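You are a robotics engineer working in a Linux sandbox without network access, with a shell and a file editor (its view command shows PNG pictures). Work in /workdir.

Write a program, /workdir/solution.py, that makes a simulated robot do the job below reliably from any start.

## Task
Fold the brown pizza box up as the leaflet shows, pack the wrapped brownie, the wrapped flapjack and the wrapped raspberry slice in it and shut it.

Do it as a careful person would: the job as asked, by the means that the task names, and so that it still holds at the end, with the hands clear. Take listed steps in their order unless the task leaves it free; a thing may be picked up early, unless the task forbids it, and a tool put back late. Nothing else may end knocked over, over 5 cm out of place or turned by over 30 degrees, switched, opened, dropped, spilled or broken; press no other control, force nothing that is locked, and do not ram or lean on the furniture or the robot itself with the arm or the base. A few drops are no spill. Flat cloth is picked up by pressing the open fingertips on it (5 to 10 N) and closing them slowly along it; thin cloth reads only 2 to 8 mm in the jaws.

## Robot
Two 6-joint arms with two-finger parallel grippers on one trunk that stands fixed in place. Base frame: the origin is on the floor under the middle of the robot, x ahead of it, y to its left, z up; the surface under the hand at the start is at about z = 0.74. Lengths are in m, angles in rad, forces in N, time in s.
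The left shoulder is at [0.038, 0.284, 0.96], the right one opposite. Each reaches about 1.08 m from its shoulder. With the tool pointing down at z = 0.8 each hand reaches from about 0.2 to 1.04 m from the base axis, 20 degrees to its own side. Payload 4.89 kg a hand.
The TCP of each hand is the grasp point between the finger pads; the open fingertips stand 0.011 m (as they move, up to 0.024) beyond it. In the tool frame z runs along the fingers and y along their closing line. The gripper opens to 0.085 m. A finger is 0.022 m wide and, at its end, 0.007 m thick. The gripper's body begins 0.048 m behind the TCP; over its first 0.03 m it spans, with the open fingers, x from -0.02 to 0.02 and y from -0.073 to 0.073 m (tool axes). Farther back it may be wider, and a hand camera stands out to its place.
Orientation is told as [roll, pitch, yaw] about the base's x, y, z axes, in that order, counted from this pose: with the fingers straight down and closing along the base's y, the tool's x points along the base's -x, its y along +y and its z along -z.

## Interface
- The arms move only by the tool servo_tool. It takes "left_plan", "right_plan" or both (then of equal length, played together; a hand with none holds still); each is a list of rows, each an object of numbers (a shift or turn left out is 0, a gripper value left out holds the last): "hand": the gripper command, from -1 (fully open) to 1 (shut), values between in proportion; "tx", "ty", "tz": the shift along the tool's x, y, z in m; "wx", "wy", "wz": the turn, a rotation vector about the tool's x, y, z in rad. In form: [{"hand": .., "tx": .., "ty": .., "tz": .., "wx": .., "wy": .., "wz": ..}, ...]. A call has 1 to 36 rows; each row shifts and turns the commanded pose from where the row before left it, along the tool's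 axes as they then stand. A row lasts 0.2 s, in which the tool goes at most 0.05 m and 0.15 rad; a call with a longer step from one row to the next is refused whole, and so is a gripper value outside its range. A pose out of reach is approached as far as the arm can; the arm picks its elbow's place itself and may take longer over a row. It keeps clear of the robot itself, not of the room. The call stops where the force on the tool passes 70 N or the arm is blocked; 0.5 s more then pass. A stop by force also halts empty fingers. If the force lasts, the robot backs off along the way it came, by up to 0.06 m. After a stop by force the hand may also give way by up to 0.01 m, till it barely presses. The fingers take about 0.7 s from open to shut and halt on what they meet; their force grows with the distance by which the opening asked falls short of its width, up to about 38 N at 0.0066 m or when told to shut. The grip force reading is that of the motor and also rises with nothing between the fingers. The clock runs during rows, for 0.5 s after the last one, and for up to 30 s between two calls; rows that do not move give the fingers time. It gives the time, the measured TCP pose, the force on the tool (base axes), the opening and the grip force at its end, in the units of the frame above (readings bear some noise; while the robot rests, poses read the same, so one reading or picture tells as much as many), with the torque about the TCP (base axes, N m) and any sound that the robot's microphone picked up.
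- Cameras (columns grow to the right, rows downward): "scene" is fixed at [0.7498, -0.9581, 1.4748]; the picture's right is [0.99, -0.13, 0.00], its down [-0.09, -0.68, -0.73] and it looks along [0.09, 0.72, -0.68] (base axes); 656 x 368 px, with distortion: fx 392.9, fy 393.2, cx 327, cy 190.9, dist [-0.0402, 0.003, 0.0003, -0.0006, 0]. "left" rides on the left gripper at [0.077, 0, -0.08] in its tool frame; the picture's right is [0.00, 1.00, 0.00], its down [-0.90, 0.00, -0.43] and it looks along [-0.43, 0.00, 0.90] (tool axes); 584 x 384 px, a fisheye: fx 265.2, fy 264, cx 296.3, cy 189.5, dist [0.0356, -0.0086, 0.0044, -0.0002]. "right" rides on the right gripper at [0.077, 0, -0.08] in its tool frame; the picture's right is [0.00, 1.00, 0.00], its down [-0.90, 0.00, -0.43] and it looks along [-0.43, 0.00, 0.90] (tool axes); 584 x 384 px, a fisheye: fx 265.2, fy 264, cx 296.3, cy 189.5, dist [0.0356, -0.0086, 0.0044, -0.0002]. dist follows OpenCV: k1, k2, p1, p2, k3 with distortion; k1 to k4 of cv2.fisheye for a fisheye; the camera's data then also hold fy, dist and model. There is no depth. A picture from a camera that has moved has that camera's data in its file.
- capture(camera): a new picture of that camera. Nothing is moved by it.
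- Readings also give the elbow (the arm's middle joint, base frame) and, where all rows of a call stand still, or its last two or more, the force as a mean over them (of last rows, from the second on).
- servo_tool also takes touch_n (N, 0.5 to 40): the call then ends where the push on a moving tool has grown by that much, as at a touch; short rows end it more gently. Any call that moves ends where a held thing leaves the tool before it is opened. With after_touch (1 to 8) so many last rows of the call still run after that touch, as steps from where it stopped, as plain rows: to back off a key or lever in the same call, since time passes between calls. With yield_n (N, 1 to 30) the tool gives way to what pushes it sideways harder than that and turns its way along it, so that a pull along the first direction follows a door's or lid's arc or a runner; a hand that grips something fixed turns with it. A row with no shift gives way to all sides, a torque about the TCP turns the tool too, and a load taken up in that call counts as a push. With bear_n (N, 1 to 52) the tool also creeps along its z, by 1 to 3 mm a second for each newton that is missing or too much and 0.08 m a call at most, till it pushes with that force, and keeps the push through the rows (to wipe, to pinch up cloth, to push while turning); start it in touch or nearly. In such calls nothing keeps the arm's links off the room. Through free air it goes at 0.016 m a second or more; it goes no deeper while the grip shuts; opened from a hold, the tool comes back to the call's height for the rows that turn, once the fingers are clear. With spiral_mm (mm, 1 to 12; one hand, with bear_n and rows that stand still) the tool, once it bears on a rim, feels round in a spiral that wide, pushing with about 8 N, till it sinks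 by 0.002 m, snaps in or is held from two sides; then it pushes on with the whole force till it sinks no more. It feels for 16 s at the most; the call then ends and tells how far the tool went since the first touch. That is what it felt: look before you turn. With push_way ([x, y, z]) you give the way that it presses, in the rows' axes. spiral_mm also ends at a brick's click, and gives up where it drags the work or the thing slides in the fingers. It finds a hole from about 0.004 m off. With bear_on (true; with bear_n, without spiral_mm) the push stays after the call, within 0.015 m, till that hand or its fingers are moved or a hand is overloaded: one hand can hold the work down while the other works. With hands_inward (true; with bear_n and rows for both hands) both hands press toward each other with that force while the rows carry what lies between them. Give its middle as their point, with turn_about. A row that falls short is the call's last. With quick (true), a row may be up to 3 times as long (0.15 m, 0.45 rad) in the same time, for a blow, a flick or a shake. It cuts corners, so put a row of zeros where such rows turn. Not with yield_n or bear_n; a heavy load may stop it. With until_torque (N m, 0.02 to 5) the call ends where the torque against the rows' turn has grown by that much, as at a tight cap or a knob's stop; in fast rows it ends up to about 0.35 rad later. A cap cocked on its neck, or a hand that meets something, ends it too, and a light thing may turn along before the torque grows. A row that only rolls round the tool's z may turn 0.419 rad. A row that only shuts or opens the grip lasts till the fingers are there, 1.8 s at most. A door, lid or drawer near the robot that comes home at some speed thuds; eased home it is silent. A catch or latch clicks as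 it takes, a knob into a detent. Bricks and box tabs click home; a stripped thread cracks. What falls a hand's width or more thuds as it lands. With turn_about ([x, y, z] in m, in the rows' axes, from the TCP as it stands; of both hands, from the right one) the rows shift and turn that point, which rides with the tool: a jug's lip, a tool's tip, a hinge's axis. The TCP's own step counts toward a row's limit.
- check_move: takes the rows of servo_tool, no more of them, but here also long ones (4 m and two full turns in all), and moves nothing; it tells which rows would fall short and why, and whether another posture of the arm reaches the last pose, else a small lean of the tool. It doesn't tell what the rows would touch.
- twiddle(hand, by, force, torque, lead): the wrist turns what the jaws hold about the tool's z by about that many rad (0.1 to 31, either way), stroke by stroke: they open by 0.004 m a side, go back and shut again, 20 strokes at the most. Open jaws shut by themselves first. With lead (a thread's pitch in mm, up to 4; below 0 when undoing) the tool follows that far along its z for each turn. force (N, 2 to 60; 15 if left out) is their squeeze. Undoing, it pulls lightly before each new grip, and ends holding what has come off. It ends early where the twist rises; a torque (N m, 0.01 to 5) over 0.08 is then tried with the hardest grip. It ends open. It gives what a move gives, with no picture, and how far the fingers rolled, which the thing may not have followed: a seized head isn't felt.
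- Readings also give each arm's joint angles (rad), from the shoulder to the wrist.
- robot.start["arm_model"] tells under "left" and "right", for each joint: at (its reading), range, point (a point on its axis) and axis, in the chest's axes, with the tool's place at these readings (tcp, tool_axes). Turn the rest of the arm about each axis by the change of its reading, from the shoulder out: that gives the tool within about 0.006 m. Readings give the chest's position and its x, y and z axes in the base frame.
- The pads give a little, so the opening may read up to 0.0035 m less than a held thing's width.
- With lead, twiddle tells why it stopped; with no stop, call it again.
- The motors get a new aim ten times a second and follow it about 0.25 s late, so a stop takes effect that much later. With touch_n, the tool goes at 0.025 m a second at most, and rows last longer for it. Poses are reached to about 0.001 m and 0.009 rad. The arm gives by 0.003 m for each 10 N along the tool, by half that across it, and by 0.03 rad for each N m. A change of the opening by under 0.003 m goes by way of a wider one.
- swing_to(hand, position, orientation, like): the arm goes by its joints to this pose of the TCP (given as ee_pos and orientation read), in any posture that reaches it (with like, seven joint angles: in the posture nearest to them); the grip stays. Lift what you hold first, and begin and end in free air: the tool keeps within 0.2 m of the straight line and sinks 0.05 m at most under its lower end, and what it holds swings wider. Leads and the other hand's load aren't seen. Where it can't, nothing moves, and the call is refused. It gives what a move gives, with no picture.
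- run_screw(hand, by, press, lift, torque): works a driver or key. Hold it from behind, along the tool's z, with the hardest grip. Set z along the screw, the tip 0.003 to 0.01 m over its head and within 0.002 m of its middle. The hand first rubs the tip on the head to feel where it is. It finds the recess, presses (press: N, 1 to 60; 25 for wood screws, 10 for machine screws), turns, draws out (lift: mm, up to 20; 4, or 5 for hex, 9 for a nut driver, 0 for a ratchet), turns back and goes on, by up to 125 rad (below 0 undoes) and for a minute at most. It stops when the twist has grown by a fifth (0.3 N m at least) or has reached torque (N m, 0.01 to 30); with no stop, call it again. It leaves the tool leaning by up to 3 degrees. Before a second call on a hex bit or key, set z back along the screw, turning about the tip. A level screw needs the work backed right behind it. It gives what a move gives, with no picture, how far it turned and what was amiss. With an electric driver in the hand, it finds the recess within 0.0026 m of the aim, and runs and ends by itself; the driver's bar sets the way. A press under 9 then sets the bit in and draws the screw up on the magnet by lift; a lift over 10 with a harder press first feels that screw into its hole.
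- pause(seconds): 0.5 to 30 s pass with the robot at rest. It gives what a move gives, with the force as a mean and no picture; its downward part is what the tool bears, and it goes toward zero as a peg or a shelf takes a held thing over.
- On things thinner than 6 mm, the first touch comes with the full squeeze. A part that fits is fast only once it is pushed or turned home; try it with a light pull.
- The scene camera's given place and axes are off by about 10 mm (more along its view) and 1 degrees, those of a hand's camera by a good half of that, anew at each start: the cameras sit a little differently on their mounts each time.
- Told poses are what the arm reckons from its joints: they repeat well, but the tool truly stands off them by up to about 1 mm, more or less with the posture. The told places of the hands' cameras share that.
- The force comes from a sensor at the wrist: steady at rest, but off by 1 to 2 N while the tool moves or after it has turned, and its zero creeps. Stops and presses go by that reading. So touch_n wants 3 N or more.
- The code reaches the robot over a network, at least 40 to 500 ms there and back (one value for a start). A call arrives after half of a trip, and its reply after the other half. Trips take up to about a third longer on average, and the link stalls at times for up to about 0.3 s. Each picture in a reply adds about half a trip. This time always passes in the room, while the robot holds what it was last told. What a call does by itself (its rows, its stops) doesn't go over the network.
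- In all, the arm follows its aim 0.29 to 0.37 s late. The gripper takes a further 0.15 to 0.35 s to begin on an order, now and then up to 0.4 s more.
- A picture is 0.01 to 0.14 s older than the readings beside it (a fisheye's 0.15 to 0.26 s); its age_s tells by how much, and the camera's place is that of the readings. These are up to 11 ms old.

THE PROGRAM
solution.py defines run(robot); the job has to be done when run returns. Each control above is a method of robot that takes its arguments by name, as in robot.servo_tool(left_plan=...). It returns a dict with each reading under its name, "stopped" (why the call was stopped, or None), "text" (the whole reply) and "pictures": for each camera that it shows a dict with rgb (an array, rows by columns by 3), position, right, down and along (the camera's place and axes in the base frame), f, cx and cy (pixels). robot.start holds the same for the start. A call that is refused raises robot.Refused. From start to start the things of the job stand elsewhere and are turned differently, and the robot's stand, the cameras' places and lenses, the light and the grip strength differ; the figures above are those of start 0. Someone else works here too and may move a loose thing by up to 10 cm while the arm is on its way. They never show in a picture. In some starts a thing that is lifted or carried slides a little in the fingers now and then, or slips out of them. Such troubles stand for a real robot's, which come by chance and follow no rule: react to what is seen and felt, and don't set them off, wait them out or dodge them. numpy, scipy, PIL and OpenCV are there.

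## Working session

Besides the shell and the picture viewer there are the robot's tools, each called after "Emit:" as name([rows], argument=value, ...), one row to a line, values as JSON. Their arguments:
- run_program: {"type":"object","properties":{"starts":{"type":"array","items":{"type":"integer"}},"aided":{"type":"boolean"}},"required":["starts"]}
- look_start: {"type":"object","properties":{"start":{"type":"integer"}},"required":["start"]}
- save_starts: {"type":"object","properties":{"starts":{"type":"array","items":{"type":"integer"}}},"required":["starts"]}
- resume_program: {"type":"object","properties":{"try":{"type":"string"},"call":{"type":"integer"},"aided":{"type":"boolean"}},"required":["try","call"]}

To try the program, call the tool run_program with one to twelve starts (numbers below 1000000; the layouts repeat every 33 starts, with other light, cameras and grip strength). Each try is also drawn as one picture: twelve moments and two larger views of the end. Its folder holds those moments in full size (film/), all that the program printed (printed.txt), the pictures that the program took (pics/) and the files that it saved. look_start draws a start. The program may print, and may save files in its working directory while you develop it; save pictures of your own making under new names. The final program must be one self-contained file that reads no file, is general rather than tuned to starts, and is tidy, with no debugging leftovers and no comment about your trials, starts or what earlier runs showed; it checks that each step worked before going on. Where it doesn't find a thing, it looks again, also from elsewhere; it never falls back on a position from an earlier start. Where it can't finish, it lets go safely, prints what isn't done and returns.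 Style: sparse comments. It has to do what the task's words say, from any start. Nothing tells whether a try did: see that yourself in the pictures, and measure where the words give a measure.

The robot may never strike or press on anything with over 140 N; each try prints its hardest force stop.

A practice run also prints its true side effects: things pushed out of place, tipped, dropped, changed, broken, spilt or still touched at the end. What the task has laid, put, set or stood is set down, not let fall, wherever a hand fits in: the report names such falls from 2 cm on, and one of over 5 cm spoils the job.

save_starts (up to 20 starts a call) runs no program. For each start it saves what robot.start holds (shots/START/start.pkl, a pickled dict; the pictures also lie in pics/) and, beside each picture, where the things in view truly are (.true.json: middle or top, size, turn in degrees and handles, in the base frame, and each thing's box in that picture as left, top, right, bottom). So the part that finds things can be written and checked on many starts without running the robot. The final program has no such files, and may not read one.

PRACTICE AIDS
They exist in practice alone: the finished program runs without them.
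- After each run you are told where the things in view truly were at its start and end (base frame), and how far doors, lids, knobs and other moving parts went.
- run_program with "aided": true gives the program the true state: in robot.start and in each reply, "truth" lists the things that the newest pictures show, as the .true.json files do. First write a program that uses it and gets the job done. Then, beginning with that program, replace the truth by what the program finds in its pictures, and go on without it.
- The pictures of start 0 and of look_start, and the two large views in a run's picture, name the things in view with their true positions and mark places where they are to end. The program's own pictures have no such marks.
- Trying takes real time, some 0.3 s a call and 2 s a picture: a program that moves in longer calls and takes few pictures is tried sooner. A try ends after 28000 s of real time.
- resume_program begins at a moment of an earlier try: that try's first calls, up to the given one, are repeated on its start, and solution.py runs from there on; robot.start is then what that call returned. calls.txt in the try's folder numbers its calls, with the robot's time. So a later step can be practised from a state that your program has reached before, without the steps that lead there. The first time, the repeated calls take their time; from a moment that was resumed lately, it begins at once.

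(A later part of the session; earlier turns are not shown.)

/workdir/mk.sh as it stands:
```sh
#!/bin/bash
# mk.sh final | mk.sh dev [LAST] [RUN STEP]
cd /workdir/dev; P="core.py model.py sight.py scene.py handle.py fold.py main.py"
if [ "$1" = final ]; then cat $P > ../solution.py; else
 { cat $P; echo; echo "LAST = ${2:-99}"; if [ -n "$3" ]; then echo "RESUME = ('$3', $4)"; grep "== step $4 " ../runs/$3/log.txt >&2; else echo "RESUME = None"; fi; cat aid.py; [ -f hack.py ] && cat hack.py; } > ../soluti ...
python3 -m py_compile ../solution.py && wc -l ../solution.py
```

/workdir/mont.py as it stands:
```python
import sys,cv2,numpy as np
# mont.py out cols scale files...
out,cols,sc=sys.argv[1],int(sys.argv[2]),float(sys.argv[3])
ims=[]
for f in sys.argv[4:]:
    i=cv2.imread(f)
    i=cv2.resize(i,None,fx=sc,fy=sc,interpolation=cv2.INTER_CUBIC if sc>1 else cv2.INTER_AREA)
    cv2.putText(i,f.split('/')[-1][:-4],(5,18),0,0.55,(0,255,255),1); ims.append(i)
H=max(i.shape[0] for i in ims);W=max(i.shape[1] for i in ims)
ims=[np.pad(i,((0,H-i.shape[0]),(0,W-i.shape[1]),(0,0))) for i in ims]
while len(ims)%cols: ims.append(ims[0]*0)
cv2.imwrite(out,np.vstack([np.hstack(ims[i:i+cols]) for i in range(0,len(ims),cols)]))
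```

```bash
cd /workdir; ls runs/057_start2026/pics | grep png | sort -n | tail -60 | tr '\n' ' '; echo; ls runs/057_start2034/pics | grep png | sort -n | tail -40 | tr '\n' ' '; ls runs/057_start2034/film; cat dev/aid.py
```

```text
412_left.png 413_right.png 424_left.png 425_right.png 434_left.png 441_left.png 442_right.png 452_left.png 458_left.png 465_left.png 466_right.png 474_left.png 486_left.png 489_left.png 496_left.png 497_right.png 508_left.png 515_left.png 518_right.png 522_left.png 526_left.png 531_right.png 536_left.png 553_left.png 556_right.png 560_left.png 563_left.png 567_right.png 577_left.png 584_left.png 592_left.png 601_left.png 610_left.png 618_left.png 627_left.png 636_left.png 642_left.png 645_right.png 648_left.png 653_left.png 658_right.png 668_left.png 677_left.png 686_left.png 694_left.png 702_left.png 711_left.png 720_left.png 727_left.png 733_left.png 737_right.png 741_left.png 750_left.png 759_left.png 768_left.png 776_left.png 785_left.png 794_left.png 802_left.png 810_left.png 
471_left.png 472_right.png 484_left.png 485_right.png 493_left.png 500_left.png 501_right.png 510_left.png 516_left.png 523_left.png 524_right.png 532_left.png 537_left.png 545_left.png 546_right.png 554_left.png 559_left.png 560_right.png 576_right.png 585_right.png 624_left.png 627_right.png 630_left.png 636_left.png 637_right.png 653_left.png 656_right.png 659_left.png 664_left.png 665_right.png 680_left.png 684_right.png 688_left.png 693_left.png 694_right.png 709_left.png 713_right.png 716_left.png 721_left.png 722_right.png 00_0s.png
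01_36s.png
02_86s.png
03_125s.png
04_186s.png
05_303s.png
06_427s.png
07_660s.png
08_772s.png
09_905s.png
10_1120s.png
11_1309s.png

import pickle, time, inspect, traceback, os
np.set_printoptions(precision=3, suppress=True, linewidth=200)
LOG = open('log.txt', 'w')
def log(*a):
    print(*a, file=LOG, flush=True)
SH = {'right side':'RS','left side':'LS','right back ear':'RBE','left back ear':'LBE','right front ear':'RFE','left front ear':'LFE','back wall':'BW','front wall':'FW','wall top':'WT','inner wall':'IW','lid':'LID','lid flap':'FLAP','right lid wing':'RW','left lid wing':'LW'}
KEY = {('side',-1):'right side',('side',1):'left side',('ear',-1,-1):'right back ear',('ear',1,-1):'left back ear',('ear',-1,1):'right front ear',('ear',1,1):'left front ear','back':'back wall','front':'front wall','lid':'lid','flap':'lid flap',('wing',-1):'right lid wing',('wing',1):'left lid wing','inner':'inner wall','top':'wall top'}
FINE = ()
SKIP = {'call','send','follow','<genexpr>','<listcomp>','attempt','work','run','<lambda>','wrapped','<module>','take'}
class Spy:
    def __init__(s, robot):
        s.r = robot; s.start = robot.start; s.Refused = robot.Refused; s.T = {}; s.n = 0; s.said = {}; s.scene = None; s.t = 0
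        s.take(robot.start)
    def take(s, r):
        o = []
        for t in r.get('truth', []):
            s.T[t['name']] = t
            if t['name'] == 'brown pizza box': k, v = 'box', '(%d,%d,%d)%d/t%d' % (*[round(c * 1000) for c in t['centre']], wrap(t['yaw'] + 180), t['tilt'])
            elif 'now' in t: k = SH[t['name'][16:]]; v = '%.1f' % t['now'] if k in FINE else '%d' % round(t['now'])
            elif t['name'].startswith('wrapped'): k, v = t['name'][8:12], '(%d,%d,%d)%d/t%d' % (*[round(c * 1000) for c in t['centre']], t['yaw'], t['tilt'])
            else: continue
            if s.said.get(k, '0') != v: o.append(k + '=' + v)
            s.said[k] = v
        return ' '.join(o)
    def __getattr__(s, name):
        def call(**k):
            r = getattr(s.r, name)(**k); s.n += 1; s.t = r.get('t', s.t)
            f, st = inspect.currentframe(), []
            while f:
                if f.f_code.co_filename == call.__code__.co_filename and f.f_code.co_name not in SKIP: st.append(f.f_code.co_name)
                f = f.f_back
            o = ['#%d %.0fs' % (s.n, s.t), '.'.join(st[::-1][-3:])]
            if name == 'capture':
                p = r['pictures'][k['camera']]; nm = 'p%03d_%s' % (s.n, k['camera'][0]); sc = s.scene
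                cv2.imwrite(nm + '.png', p['rgb'][..., ::-1]); pickle.dump(({a: p[a] for a in p if a != 'rgb'}, dict(s.T), dump(sc)), open(nm + '.pkl', 'wb')); o.append(nm)
            for h in HANDS:
                if h + '_plan' in k:
                    p = np.array(r[h + '_ee_pos']); R = Rotation.from_euler('xyz', r[h + '_orientation']).as_matrix() @ DOWN
                    w = r[h + '_grip_width'] / MM; p = p + R[:, 2] * finger_reach(w) * MM; F = np.array(r[h + '_ft_force'])
                    if s.scene.box is not None: p = s.scene.box.local(p); F = F @ s.scene.box.axes
                    else: p = p / MM
                    o.append('%s(%.1f,%.1f,%.1f) F(%.0f,%.0f,%.0f) w%.0f' % (h[0].upper(), *p, *F, w))
            tr = s.take(r); o.append(tr)
            extra = [l for l in r['text'].split('\n') if not l.startswith(('t:', 'left_', 'right_', 'chest', 'left joints', 'right joints')) and l.strip()]
            if name != 'capture': o += [l.replace('stopped in row','stop').replace('the commanded pose is now the measured','')[:75] for l in extra]
            if name != 'pause' or tr: log(*[a for a in o if a])
            return r
        return call
def fr(f): return None if f is None else (*f.origin[:2], f.heading, f.origin[2])
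def dump(sc):
    return dict(table=sc.table.height, near=sc.table.near, end=sc.table.end, box=fr(sc.box), angles=dict(sc.angles), doubts=dict(sc.doubts), bars={k: fr(v) for k, v in sc.bars.items()}, packed=list(sc.packed), held=sc.held,
                cams={h: (c.mount.copy(), c.white) for h, c in sc.cameras.items()}, bearing=set(sc.arms.bearing), gap=dict(sc.arms.gap), aim=dict(sc.arms.aim))
def load(sc, d):
    sc.table.height, sc.table.near, sc.table.end = d['table'], d['near'], d['end']
    for k in ('angles', 'doubts', 'packed', 'held'): setattr(sc, k, d[k])
    sc.box = Frame(*d['box']) if d['box'] else None; sc.bars = {k: Frame(*v) for k, v in d['bars'].items()}
    for h, (m, w) in d['cams'].items(): sc.cameras[h].mount, sc.cameras[h].white = m, w
    sc.arms.bearing, sc.arms.gap, sc.arms.aim = d['bearing'], d['gap'], d['aim']
def hook(owner, name, after):
    old = owner[name] if isinstance(owner, dict) else getattr(owner, name)
    def wrapped(*a, **k):
        r = old(*a, **k); after(r, *a); return r
    owner.__setitem__(name, wrapped) if isinstance(owner, dict) else setattr(owner, name, wrapped)
def run(robot):
    spy = Spy(robot); resumed = robot.start.get('t', 1) > 0
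    if resumed: spy.start = robot.pause(seconds=0.5)
    job = Job(spy); sc = spy.scene = job.scene; first = base = 0
    if resumed:
        first, base, d = pickle.load(open('/workdir/runs/%s/step%02d.pkl' % RESUME, 'rb')); load(sc, d); spy.n = base + 1
    def err(b):
        T = spy.T.get('brown pizza box')
        return '' if not T else 'err %s %.1f' % (np.round((b.origin[:2] - T['centre'][:2]) / MM, 1), wrap(b.heading - T['yaw'] - 180))
    hook(globals(), 'fit_box', lambda r, v, *a: log('   fit n%d (%.1f,%.1f)%.1f q%.2f s%.2f' % (len(v), *r[0].origin[:2] * 1000, r[0].heading, r[1], r[2]), err(r[0])))
    hook(globals(), 'hinge_angle', lambda r, v, b, an, h, c: log('   angle', h, r, 'true', spy.T.get('brown pizza box ' + KEY[h], {}).get('now')))
    def bar(r, v, n, b):
        T = spy.T.get('wrapped ' + n)
        log('   bar', n[:4], np.round(r.origin[:2] * 1000), '%.0f' % r.heading, *(('err', np.round((r.origin[:2] - T['centre'][:2]) / MM, 1), '%.1f' % wrap(r.heading - T['yaw'], 180)) if T else ()))
    hook(globals(), 'fit_bar', bar)
    def say(*a, **k):
        if 'file' not in k: log('!!', *a)
        __import__('builtins').print(*a, **k)
    globals()['print'] = say
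    old = job.attempt
    def attempt(*step):
        i = job.steps.index(step); log('== step', i, step[0], step[3:], 'call', spy.n, 'real %.0f' % (time.time() - t0))
        pickle.dump((i, spy.n, dump(sc)), open('step%02d.pkl' % i, 'wb'))
        if i >= LAST: return False
        r = old(*step)
        if i == 0: log('   table', vars(sc.table), [c.mount for c in sc.cameras.values()])
        return r
    job.attempt = attempt; t0 = time.time()
    try: job.work(first)
    except Exception: log(traceback.format_exc()); raise
    log('END', spy.said)
```

```bash
cd /workdir && sed -n 170,224p dev/sight.py; cat dev/scene.py
```

```text
        box = moved(fit.x)
        for camera, mount in zip(cameras, fit.x[3:].reshape(-1, 6)):
            camera.mount = mount
    found = np.vstack([parts[-1] for parts, _ in traces]) ** 2
    good = found[np.abs(fit.fun[:-len(slack)]) < 2].sum(0)
    seen = found.sum(0) + sum((missing ** 2).sum(0) for _, missing in traces)
    spread = np.sqrt(np.diag(np.linalg.inv(fit.jac.T @ fit.jac + 1e-6 * np.eye(len(slack)))))[:3] * [1, 1, 2]
    return box, np.min((good + 3) / (seen + 6)), spread.max()


def hinge_angle(view, box, angles, hinge, candidates):
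    """The angle at which the box best covers the card that is seen, and that panel's rim shows."""
    cells, (flat, way) = grid((-320, -480), (320, 340), 2.0), rim(hinge, 3)
    card, eye = view.card(box.world(cells)), box.local(view.eye()[0])

    def score(angle):
        tried = {**angles, hinge: angle}
        at, across = view.crossing(*(box.world(folded(hinge, points, tried)) for points in (flat, flat + way)))
        light = tones_of(view.read(at[:, None] + np.arange(-6, 7)[:, None] * across[:, None]))[..., 0]
        contrast = np.minimum(np.abs(light[:, 4:-2] - light[:, 2:-4]).max(1), 0.4) * (light[:, ::12].min(1) > -1.5)
        covered = np.sum(card * cover(eye, tried, cells[0, 0, :2], 2.0, card.shape))
        return covered + 1500 * contrast.mean() - 0.5 * abs(angle - angles.get(hinge, 0.0))

    return float(max(candidates, key=score))


def search_bar(view, name, low, high):
    """The place with that bar's colour at both ends of a white label and none round it; also how well it matches."""
    step, table = 0.003, view.table.height
    cells = grid(np.subtract(low, 0.08), np.add(high, 0.08), step, table + BAR[2] * MM)
    tones = view.plan(cells)
    colour, label = likeness(tones, name), likeness(tones, "label")
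    end, middle, ring = patch((27, -15), (51, 15)), patch((-15, -15), (15, 15)), patch((-68, -32), (68, 32))
    ring = ring[np.any(np.abs(ring[:, :2]) >= (68, 32), 1)]
    best = -np.inf, None
    for heading in range(0, 180, 9):
        one, other, between, around = (response(evidence, points, 1 / len(points), heading, step) for evidence, points
                                       in ((colour, end), (colour, -end), (label, middle), (colour, ring)))
        score = np.minimum(np.minimum(one, other), 1.5 * between) - around
        if score.max() > best[0]:
            best = score.max(), Frame(*cells.reshape(-1, 3)[score.argmax(), :2], heading, table)
    return best


def fit_bar(view, name, bar):
    """Refines a bar's pose by the middles of its two coloured ends, which lie a little under its top."""
    cells = grid((-72, -38), (73, 39), 1.0, BAR[2] - 4)
    for _ in range(2):
        colour = cv2.GaussianBlur(likeness(view.plan(bar.world(cells)), name), (0, 0), 1.5) > 0.35
        ends = [cells[colour & (side * cells[..., 0] > 12)] for side in (-1, 1)]
        if min(map(len, ends)) < 300:
            break
        one, other = (bar.world(end.mean(0)) for end in ends)
        bar = Frame(*(one + other)[:2] / 2, direction(other - one), bar.origin[2])
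    return bar


# Where a hand overlooks the table from: x, y, height, and its lean.
OVERVIEWS = {"left": [(0.70, 0.18, 0.29, (-8, 0)), (0.88, 0.10, 0.26, (-22, 7)), (0.72, -0.02, 0.25, (-5, 15))],
             "right": [(0.70, -0.28, 0.29, (-4, 0)), (0.82, -0.25, 0.26, (-15, -5)), (0.66, -0.42, 0.29, (0, -10))]}


class Scene:
    """Keeps track of the table, the box and the bars through the hands' cameras."""

    def __init__(self, robot):
        self.robot, self.arms = robot, Arms(robot)
        self.cameras = {hand: Camera() for hand in HANDS}
        self.table = Table()
        self.box, self.angles, self.doubts = None, {}, {}
        self.bars, self.packed, self.held = {}, [], None

    def air(self, mm=130):
        return self.table.height + mm * MM

    def expect(self, hinge, angle, doubt):
        self.angles[hinge], self.doubts[hinge] = angle, doubt

    def look(self, *hands):
        self.arms.wait(0.5)
        pictures = [self.robot.capture(camera=hand)["pictures"][hand] for hand in hands]
        return [View(picture, self.cameras[hand], self.table) for hand, picture in zip(hands, pictures)]

    def go(self, hand, x, y, height, lean=(0, 0), camera=180):
        pose = np.array([x, y, self.table.height + height]), attitude(camera, lean), OPEN
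        self.arms.travel(hand, pose, self.air(170))

    def park(self, hand):
        self.go(hand, 0.62, 0.40 * OUTWARD[hand], 0.26)

    def inmost(self):
        """The hands, that one first which is farther from its own side."""
        return sorted(HANDS, key=lambda hand: OUTWARD[hand] * self.arms.aim[hand][0][1])

    def part(self):
        for hand in self.inmost():
            self.park(hand)

    def overlook(self, hand, index):
        self.go(hand, *OVERVIEWS[hand][index])
        return self.look(hand)[0]

    def watch(self, hand, y=None):
        """Stand by over that hand's end of the tray, with the box in sight."""
        side = OUTWARD[hand]
        pose = self.box.pose((0, 165 * side if y is None else y, 190), 180 - 90 * side, gap=OPEN)
        self.arms.travel(hand, pose, self.air(150))

    def match(self, views, guess, reach=0.0, turn=45):
        if reach:
            guess = search_box(views, guess, self.angles, self.doubts, reach, turn)
        box, share, spread = fit_box(views, guess, self.angles, self.doubts)
        return box if share > 0.45 and spread < 2 else None

    def check(self, slack=12):
        """Brings the box's pose up to date from where the hands are; it must not have moved by more than the slack."""
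        views, was = self.look(*HANDS), self.box
        box = self.match(views, was) or self.match(views, was, 0.13)
        if box is None:
            raise Trouble("the box is not in sight")
        self.box = box
        if was.moved(box) > slack:
            raise Trouble("the box has moved")
        return dict(zip(HANDS, views))

    def measure(self, view, hinge, low, high):
        """Takes a hinge's angle from the pictures."""
        self.angles[hinge] = hinge_angle(view, self.box, self.angles, hinge, np.arange(low, high + 1, 3))
        return self.angles[hinge]

    def spot(self, view, names, near=None):
        """Notes the bars that the view shows, on all the table or near a place; gives their names."""
        whole = (self.table.near, -0.3), (1.15, self.table.end)
        area, seen = whole if near is None else (near[:2] - 0.12, near[:2] + 0.12), set()
        for name in names:
            score, bar = search_bar(view, name, *area)
            if score > (0.6 if near is None else 0.5):
                self.bars[name] = fit_bar(view, name, bar)
                seen.add(name)
        return seen

    def find_bars(self, names):
        missing = set(names)
        for hand, index in (("left", 0), ("left", 1), ("right", 0), ("left", 2), ("right", 1)):
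            if hand == "right":
                self.park("left")
            elif index == 2:
                self.park("right")
            missing -= self.spot(self.overlook(hand, index), missing)
            if not missing:
                return
        raise Trouble("not found: the " + " and the ".join(sorted(missing)))

    def find_box(self):
        for index in range(3):
            views = [self.overlook(hand, index) for hand in self.inmost()]
            for reach, turn in ((0.0, 0), (0.25, 45), (0.25, 180)):
                box = self.match(views, self.box, reach, turn)
                if box:
                    self.box = box
                    return
        raise Trouble("the box was not found")

    def feel_table(self):
        spot = Frame(*self.box.origin[:2], 0, self.table.height)
        self.arms.travel("right", spot.pose((0, 0, 20), 180), self.air())
        self.arms.lower("right", spot.pose((0, 0, -12), 180), 5, 0.002)
        height = self.arms.tip("right")[2] - (CARD - 0.6) * MM
        self.arms.rise("right", self.air())
        self.arms.settle("right")
        if abs(height - self.table.height) > 0.01:
            raise Trouble("the blank is not where it was seen")
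        self.table.height = self.box.origin[2] = height

    def survey(self):
        """Finds the table and the flat blank, and learns from its outline how the cameras sit."""
        cameras, views = list(self.cameras.values()), []
        for index in range(3):
            views += [self.overlook(hand, index) for hand in ("right", "left")]
            self.table.near, self.table.end = table_edges(views[1])
            guess = search_box(views, Frame(0.8, -0.15, 0, self.table.height), {}, {}, 0.3, 180)
            self.box, share, _ = fit_box(views, guess, {}, {}, (20, 10, 5), cameras)
            if share > 0.5:
                break
        else:
            raise Trouble("the blank was not found")
        self.feel_table()
        x, y, _ = self.box.world((0, -85, 0))
        self.park("left")
        for camera, height, dy in ((90, 0.16, 0.05), (180, 0.22, 0.0), (270, 0.19, -0.03)):
            self.go("right", x - 0.01, y + dy, height, camera=camera)
            views += self.look("right")
        self.park("right")
        for camera, height, lean in ((180, 0.19, 10), (90, 0.21, 0), (20, 0.16, 10)):
            self.go("left", x - 0.02, max(y + 0.24, -0.06), height, (0, lean), camera)
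            views += self.look("left")
        self.box = fit_box(views, self.box, {}, {}, (10, 5, 2.5, 2.5), cameras)[0]
        if min(fit_box([view], self.box, {}, {}, (3,))[1] for view in (views[0], views[-2])) < 0.5:
            raise Trouble("the blank has moved")
        self.table.near, self.table.end = table_edges(views[1])
```

```bash
cd /workdir && P=runs/057_start2026/pics; python3 mont.py tmp/m1.png 4 0.68 $P/{508_left,515_left,518_right,522_left,526_left,531_right,536_left,553_left,560_left,577_left,584_left,642_left}.png 2>&1; P=runs/057_start2034/pics; python3 mont.py tmp/m2.png 4 0.68 $P/{554_left,559_left,560_right,576_right,585_right,624_left,627_right,630_left,636_left,637_right,653_left,656_right}.png; sed -n 505,585p runs/057_start2034/calls.txt | awk '{printf "%s:%s:%s ", $1,$2,substr($4,1,3)}'
```

```text
505:978.2:cap 506:979.8:ser 507:981.6:ser 508:983.8:ser 509:986.3:ser 510:987.4:ser 511:990.5:ser 512:992.6:ser 513:998.0:ser 514:1006.8:pau 515:1008.7:ser 516:1010.0:ser 517:1014.0:ser 518:1015.1:ser 519:1016.3:pau 520:1016.5:cap 521:1019.6:ser 522:1020.7:ser 523:1022.0:ser 524:1028.9:ser 525:1034.6:pau 526:1037.5:ser 527:1040.0:ser 528:1041.2:pau 529:1041.4:cap 530:1045.7:ser 531:1046.8:ser 532:1053.5:ser 533:1054.8:ser 534:1056.0:ser 535:1057.1:ser 536:1058.2:ser 537:1059.5:ser 538:1061.6:ser 539:1062.7:ser 540:1064.0:ser 541:1065.9:ser 542:1067.3:ser 543:1068.9:ser 544:1070.2:ser 545:1071.7:ser 546:1073.1:ser 547:1074.5:ser 548:1076.1:ser 549:1077.2:ser 550:1078.7:ser 551:1080.0:ser 552:1081.2:ser 553:1082.9:ser 554:1084.2:ser 555:1085.7:ser 556:1086.8:ser 557:1088.2:ser 558:1089.6:ser 559:1090.7:ser 560:1092.0:ser 561:1093.5:ser 562:1094.8:ser 563:1096.5:ser 564:1098.7:ser 565:1102.6:ser 566:1103.8:pau 567:1104.0:cap 568:1106.5:ser 569:1107.7:pau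 570:1107.9:cap 571:1110.8:ser 572:1112.1:pau 573:1112.3:cap 574:1116.3:ser 575:1120.2:ser 576:1121.3:ser 577:1122.6:pau 578:1122.8:cap 579:1123.1:cap 580:1124.9:ser 581:1126.8:ser 582:1128.9:ser 583:1132.8:ser 584:1133.8:ser 585:1139.8:ser 
```

View /workdir/tmp/m1.png

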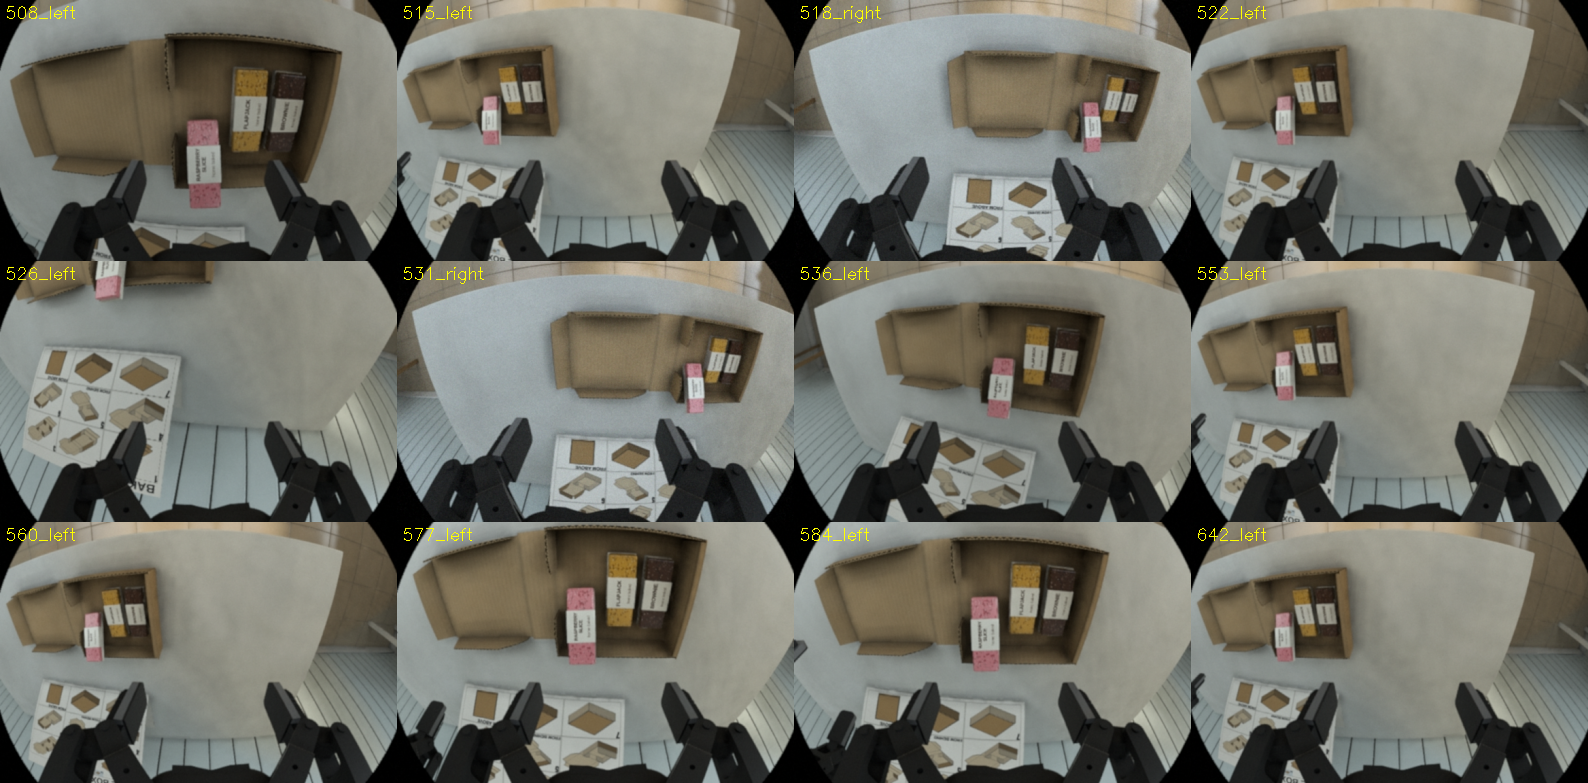

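View /workdir/tmp/m2.png

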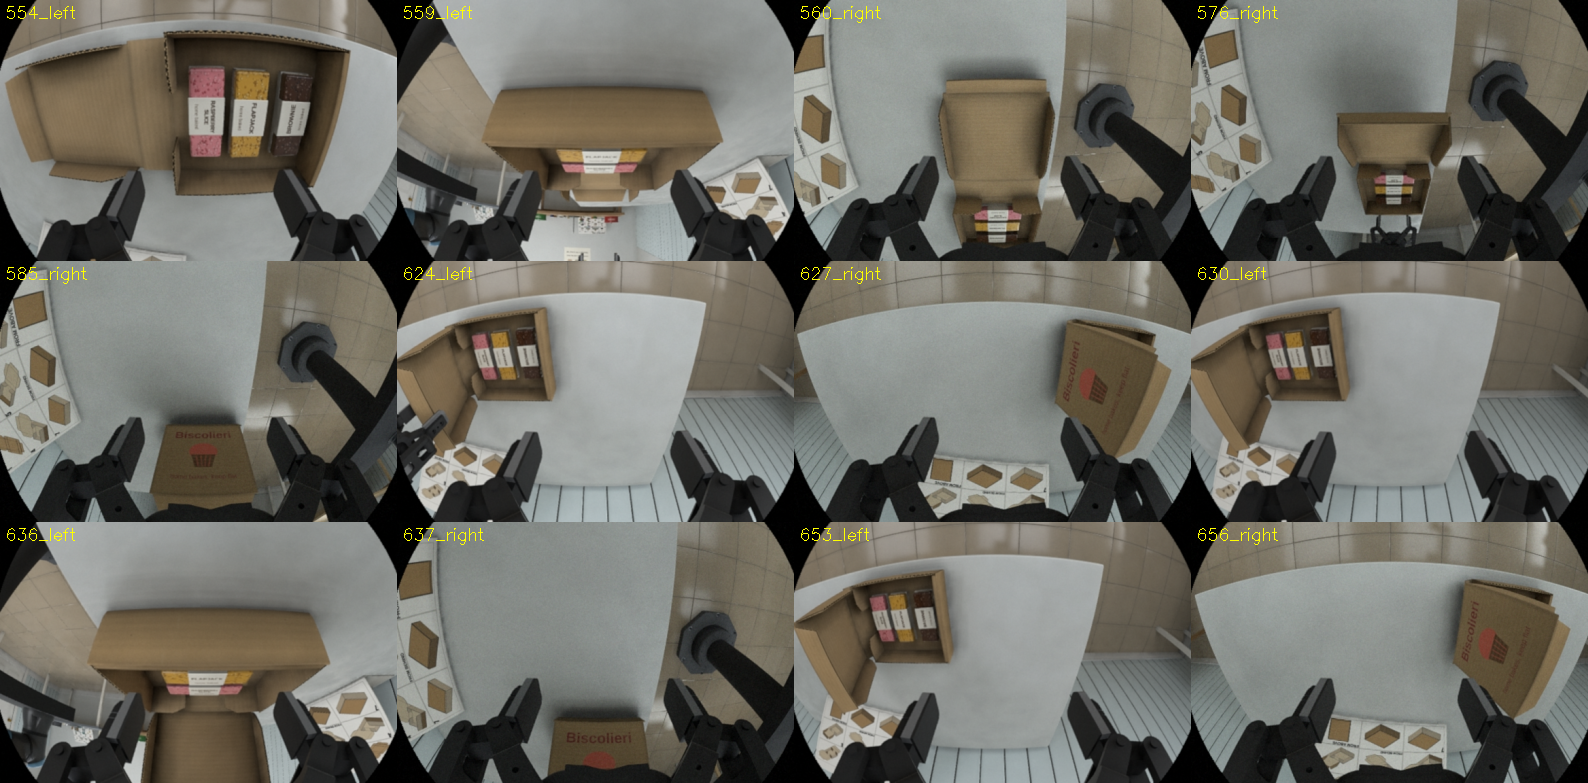

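```bash
cd /workdir && P=runs/057_start2026/pics; python3 mont.py tmp/m1.png 3 0.85 $P/{474_left,486_left,489_left,496_left,497_right,465_left}.png; ./mk.sh dev
```

```text
1516 ../solution.py
```

View /workdir/tmp/m1.png

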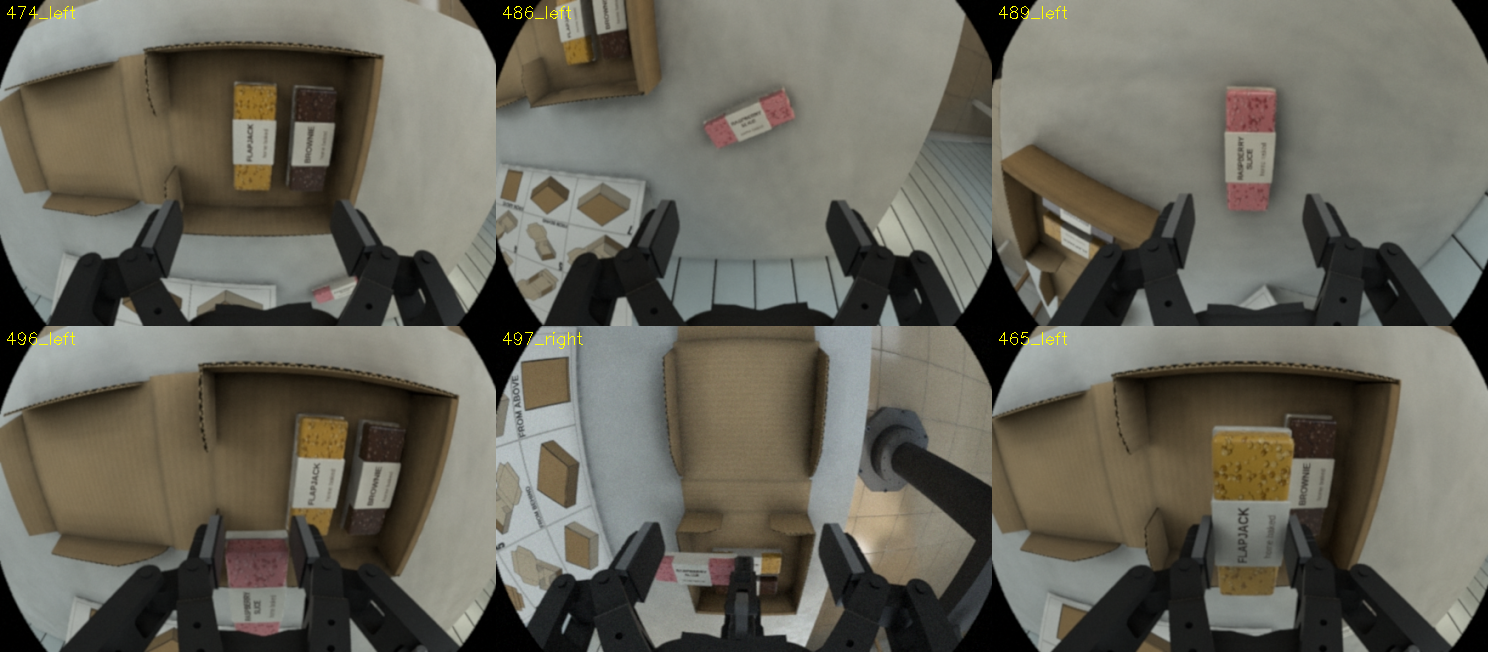

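Emit:
run_program(starts=[2026,2034,2025,2031], aided=true)

```text
start 2026: the program ran to its end; ended at 953 s after 537 calls; force stops 0; side effects: none; picture: runs/058_start2026/film.png
truly, at the start (base frame, m): brown pizza box middle [0.77, -0.15, 0.741], turned 174.0 degrees; wrapped brownie middle [0.662, 0.227, 0.751], turned -92.0 degrees; brown pizza box inside top [0.77, -0.152, 0.743], turned 174.0 degrees; wrapped flapjack middle [0.823, 0.178, 0.751], turned -174.0 degrees; wrapped raspberry slice middle [1.022, 0.149, 0.751], turned 116.0 degrees; brown pizza box right side middle [0.654, -0.137, 0.741], turned to 0.0 degrees (shut 90.0, open 0.0); brown pizza box right back ear middle [0.64, -0.258, 0.741], turned to 0.0 degrees (shut 90.0, open 0.0); brown pizza box right front ear middle [0.668, -0.016, 0.741], turned to -0.0 degrees (shut 90.0, open 0.0); brown pizza box right lid wing middle [0.637, -0.38, 0.741], turned to 0.0 degrees (shut 90.0, open 0.0); brown pizza box back wall middle [0.757, -0.272, 0.741], turned to -0.0 degrees (shut 90.0, open 0.0); brown pizza box front wall middle [0.784, -0.029, 0.741], turned to -0.0 degrees (shut 90.0, open 0.0); brown pizza box lid middle [0.744, -0.388, 0.741], turned to 0.0 degrees (shut 90.0, open 0.0); brown pizza box wall top middle [0.787, 0.0, 0.741], turned to -0.0 degrees (shut 90.0, open 0.0); brown pizza box inner wall middle [0.79, 0.028, 0.741], turned to 0.0 degrees (shut 90.0, open 0.0)
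truly, at the end (base frame, m): brown pizza box middle [0.744, -0.008, 0.741], turned 179.0 degrees; brown pizza box wall top middle [0.745, 0.086, 0.792], turned to 92.5 degrees (shut 90.0, open 0.0); brown pizza box back wall middle [0.743, -0.106, 0.767], turned to 87.6 degrees (shut 90.0, open 0.0); brown pizza box front wall middle [0.745, 0.089, 0.767], turned to 89.5 degrees (shut 90.0, open 0.0); brown pizza box inner wall middle [0.745, 0.082, 0.767], turned to 86.7 degrees (shut 90.0, open 0.0)
truly, parts that move: brown pizza box right side turns from 90 (shut) to 0 (open) degrees: 0 at the start, 0 to 142.6 on the way, 89.6 at the end; brown pizza box right back ear turns from 90 (shut) to 0 (open) degrees: 0 at the start, -18.1 to 154.2 on the way, 89.5 at the end; brown pizza box right front ear turns from 90 (shut) to 0 (open) degrees: -0 at the start, -18.2 to 155.5 on the way, 89.6 at the end; brown pizza box right lid wing turns from 90 (shut) to 0 (open) degrees: 0 at the start, 0 to 156.5 on the way, 88.8 at the end; brown pizza box back wall turns from 90 (shut) to 0 (open) degrees: -0 at the start, -1.3 to 90.5 on the way, 87.6 at the end; brown pizza box front wall turns from 90 (shut) to 0 (open) degrees: -0 at the start, -0.1 to 90.6 on the way, 89.5 at the end; brown pizza box lid turns from 90 (shut) to 0 (open) degrees: 0 at the start, -2.5 to 93.5 on the way, 93.5 at the end; brown pizza box wall top turns from 90 (shut) to 0 (open) degrees: -0 at the start, -0.1 to 95 on the way, 92.5 at the end
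The box is folded, packed and shut.

start 2034: the program ran to its end; ended at 1130 s after 569 calls; force stops 0; side effects: none; picture: runs/058_start2034/film.png
truly, at the start (base frame, m): brown pizza box middle [0.797, -0.198, 0.741], turned 166.0 degrees; wrapped brownie middle [0.717, 0.139, 0.751], turned 139.0 degrees; brown pizza box inside top [0.796, -0.199, 0.743], turned 166.0 degrees; wrapped flapjack middle [0.824, 0.068, 0.751], turned -72.0 degrees; wrapped raspberry slice middle [0.853, 0.242, 0.751], turned 82.0 degrees; brown pizza box right back ear middle [0.653, -0.287, 0.741], turned to 0.0 degrees (shut 90.0, open 0.0); brown pizza box right lid wing middle [0.632, -0.406, 0.741], turned to 0.0 degrees (shut 90.0, open 0.0); brown pizza box lid middle [0.737, -0.43, 0.741], turned to 0.0 degrees (shut 90.0, open 0.0); brown pizza box back wall middle [0.766, -0.316, 0.741], turned to -0.0 degrees (shut 90.0, open 0.0); brown pizza box right side middle [0.683, -0.169, 0.741], turned to 0.0 degrees (shut 90.0, open 0.0); brown pizza box lid flap middle [0.709, -0.538, 0.741], turned to 0.0 degrees (shut 90.0, open 0.0); brown pizza box left lid wing middle [0.84, -0.46, 0.741], turned to 0.0 degrees (shut 90.0, open 0.0); brown pizza box left back ear middle [0.88, -0.345, 0.741], turned to 0.0 degrees (shut 90.0, open 0.0); brown pizza box right front ear middle [0.714, -0.05, 0.741], turned to -0.0 degrees (shut 90.0, open 0.0); brown pizza box left side middle [0.91, -0.227, 0.741], turned to 0.0 degrees (shut 90.0, open 0.0); brown pizza box front wall middle [0.827, -0.079, 0.741], turned to -0.0 degrees (shut 90.0, open 0.0)
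truly, at the end (base frame, m): brown pizza box wall top middle [0.744, 0.092, 0.792], turned to 92.3 degrees (shut 90.0, open 0.0); brown pizza box back wall middle [0.741, -0.099, 0.767], turned to 87.6 degrees (shut 90.0, open 0.0); brown pizza box front wall middle [0.744, 0.096, 0.767], turned to 89.5 degrees (shut 90.0, open 0.0); brown pizza box inner wall middle [0.744, 0.088, 0.767], turned to 86.9 degrees (shut 90.0, open 0.0); brown pizza box lid flap middle [0.744, 0.084, 0.77], turned to 87.0 degrees (shut 90.0, open 0.0)
truly, parts that move: brown pizza box right back ear turns from 90 (shut) to 0 (open) degrees: 0 at the start, -17.5 to 156.6 on the way, 90.2 at the end; brown pizza box right lid wing turns from 90 (shut) to 0 (open) degrees: 0 at the start, 0 to 156.3 on the way, 89.4 at the end; brown pizza box lid turns from 90 (shut) to 0 (open) degrees: 0 at the start, -2.2 to 92.7 on the way, 92.7 at the end; brown pizza box back wall turns from 90 (shut) to 0 (open) degrees: -0 at the start, -1.1 to 90.5 on the way, 87.6 at the end; brown pizza box right side turns from 90 (shut) to 0 (open) degrees: 0 at the start, -0.2 to 142.4 on the way, 89.5 at the end; brown pizza box lid flap turns from 90 (shut) to 0 (open) degrees: 0 at the start, 0 to 114.5 on the way, 87 at the end; brown pizza box left lid wing turns from 90 (shut) to 0 (open) degrees: 0 at the start, 0 to 156.4 on the way, 93.2 at the end; brown pizza box left back ear turns from 90 (shut) to 0 (open) degrees: 0 at the start, -13.9 to 153.6 on the way, 90.2 at the end
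The box is folded, packed and shut.

start 2025: the program ran to its end; ended at 1138 s after 561 calls; force stops 0; side effects: none; picture: runs/058_start2025/film.png
truly, at the start (base frame, m): brown pizza box middle [0.768, -0.138, 0.741], turned -169.0 degrees; wrapped brownie middle [0.732, 0.164, 0.751], turned 65.0 degrees; brown pizza box inside top [0.768, -0.14, 0.743], turned -169.0 degrees; wrapped flapjack middle [0.879, 0.103, 0.751], turned 99.0 degrees; wrapped raspberry slice middle [1.03, 0.038, 0.751], turned -81.0 degrees; brown pizza box right back ear middle [0.676, -0.279, 0.741], turned to 0.0 degrees (shut 90.0, open 0.0); brown pizza box right side middle [0.653, -0.16, 0.741], turned to 0.0 degrees (shut 90.0, open 0.0); brown pizza box back wall middle [0.791, -0.258, 0.741], turned to -0.0 degrees (shut 90.0, open 0.0); brown pizza box right lid wing middle [0.707, -0.396, 0.741], turned to 0.0 degrees (shut 90.0, open 0.0); brown pizza box right front ear middle [0.631, -0.039, 0.741], turned to -0.0 degrees (shut 90.0, open 0.0); brown pizza box lid middle [0.812, -0.373, 0.741], turned to 0.0 degrees (shut 90.0, open 0.0); brown pizza box front wall middle [0.746, -0.018, 0.741], turned to -0.0 degrees (shut 90.0, open 0.0); brown pizza box left back ear middle [0.906, -0.236, 0.741], turned to 0.0 degrees (shut 90.0, open 0.0); brown pizza box wall top middle [0.74, 0.011, 0.741], turned to -0.0 degrees (shut 90.0, open 0.0); brown pizza box left side middle [0.883, -0.117, 0.741], turned to 0.0 degrees (shut 90.0, open 0.0); brown pizza box inner wall middle [0.735, 0.038, 0.741], turned to 0.0 degrees (shut 90.0, open 0.0)
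truly, at the end (base frame, m): brown pizza box wall top middle [0.748, 0.085, 0.792], turned to 92.2 degrees (shut 90.0, open 0.0); brown pizza box back wall middle [0.745, -0.106, 0.767], turned to 87.7 degrees (shut 90.0, open 0.0); brown pizza box front wall middle [0.748, 0.089, 0.767], turned to 89.5 degrees (shut 90.0, open 0.0)
truly, parts that move: brown pizza box right back ear turns from 90 (shut) to 0 (open) degrees: 0 at the start, -17.4 to 155.8 on the way, 90.2 at the end; brown pizza box right side turns from 90 (shut) to 0 (open) degrees: 0 at the start, -0.2 to 142.4 on the way, 89.6 at the end; brown pizza box back wall turns from 90 (shut) to 0 (open) degrees: -0 at the start, -1.3 to 90.5 on the way, 87.7 at the end; brown pizza box right lid wing turns from 90 (shut) to 0 (open) degrees: 0 at the start, 0 to 155.8 on the way, 89.5 at the end; brown pizza box right front ear turns from 90 (shut) to 0 (open) degrees: -0 at the start, -17.4 to 154.3 on the way, 89.6 at the end; brown pizza box lid turns from 90 (shut) to 0 (open) degrees: 0 at the start, -2.3 to 93.4 on the way, 93.4 at the end; brown pizza box front wall turns from 90 (shut) to 0 (open) degrees: -0 at the start, -0.1 to 90.6 on the way, 89.5 at the end; brown pizza box left back ear turns from 90 (shut) to 0 (open) degrees: 0 at the start, -12.5 to 156.7 on the way, 90.4 at the end
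Could not pack the raspberry slice yet: the raspberry slice slipped out of the fingers.
The box is folded, packed and shut.

start 2031: the program ran to its end; ended at 1149 s after 614 calls; force stops 0; side effects: none; picture: runs/058_start2031/film.png
truly, at the start (base frame, m): brown pizza box middle [0.751, -0.242, 0.741], turned 150.0 degrees; wrapped brownie middle [0.714, 0.174, 0.751], turned 64.0 degrees; brown pizza box inside top [0.751, -0.243, 0.743], turned 150.0 degrees; wrapped flapjack middle [0.932, 0.068, 0.751], turned -110.0 degrees; wrapped raspberry slice middle [0.71, 0.04, 0.751], turned 26.0 degrees; brown pizza box back wall middle [0.69, -0.348, 0.741], turned to -0.0 degrees (shut 90.0, open 0.0); brown pizza box right back ear middle [0.589, -0.288, 0.741], turned to 0.0 degrees (shut 90.0, open 0.0); brown pizza box left back ear middle [0.791, -0.406, 0.741], turned to 0.0 degrees (shut 90.0, open 0.0); brown pizza box right side middle [0.65, -0.183, 0.741], turned to 0.0 degrees (shut 90.0, open 0.0); brown pizza box left side middle [0.853, -0.301, 0.741], turned to 0.0 degrees (shut 90.0, open 0.0); brown pizza box lid middle [0.631, -0.449, 0.741], turned to 0.0 degrees (shut 90.0, open 0.0); brown pizza box right lid wing middle [0.537, -0.398, 0.741], turned to 0.0 degrees (shut 90.0, open 0.0); brown pizza box left lid wing middle [0.722, -0.506, 0.741], turned to 0.0 degrees (shut 90.0, open 0.0); brown pizza box front wall middle [0.813, -0.136, 0.741], turned to -0.0 degrees (shut 90.0, open 0.0); brown pizza box wall top middle [0.828, -0.111, 0.741], turned to -0.0 degrees (shut 90.0, open 0.0); brown pizza box right front ear middle [0.712, -0.077, 0.741], turned to -0.0 degrees (shut 90.0, open 0.0)
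truly, at the end (base frame, m): brown pizza box right back ear middle [0.68, -0.095, 0.767], turned to 89.7 degrees (shut 90.0, open 0.0); brown pizza box wall top middle [0.748, 0.09, 0.792], turned to 91.3 degrees (shut 90.0, open 0.0); brown pizza box back wall middle [0.743, -0.101, 0.767], turned to 87.5 degrees (shut 90.0, open 0.0); brown pizza box front wall middle [0.748, 0.093, 0.767], turned to 89.4 degrees (shut 90.0, open 0.0); brown pizza box inner wall middle [0.748, 0.086, 0.767], turned to 87.9 degrees (shut 90.0, open 0.0); brown pizza box lid flap middle [0.748, 0.082, 0.771], turned to 87.0 degrees (shut 90.0, open 0.0)
truly, parts that move: brown pizza box back wall turns from 90 (shut) to 0 (open) degrees: -0 at the start, -1.4 to 90.5 on the way, 87.5 at the end; brown pizza box right back ear turns from 90 (shut) to 0 (open) degrees: 0 at the start, -16.1 to 155.6 on the way, 89.7 at the end; brown pizza box left back ear turns from 90 (shut) to 0 (open) degrees: 0 at the start, -18.5 to 153.1 on the way, 89.4 at the end; brown pizza box right side turns from 90 (shut) to 0 (open) degrees: 0 at the start, 0 to 141.9 on the way, 89.4 at the end; brown pizza box left side turns from 90 (shut) to 0 (open) degrees: 0 at the start, 0 to 142.8 on the way, 89.4 at the end; brown pizza box lid turns from 90 (shut) to 0 (open) degrees: 0 at the start, -2.6 to 92.7 on the way, 92.7 at the end; brown pizza box right lid wing turns from 90 (shut) to 0 (open) degrees: 0 at the start, 0 to 154.6 on the way, 88.7 at the end; brown pizza box left lid wing turns from 90 (shut) to 0 (open) degrees: 0 at the start, 0 to 156.1 on the way, 93 at the end
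The box is folded, packed and shut.
```

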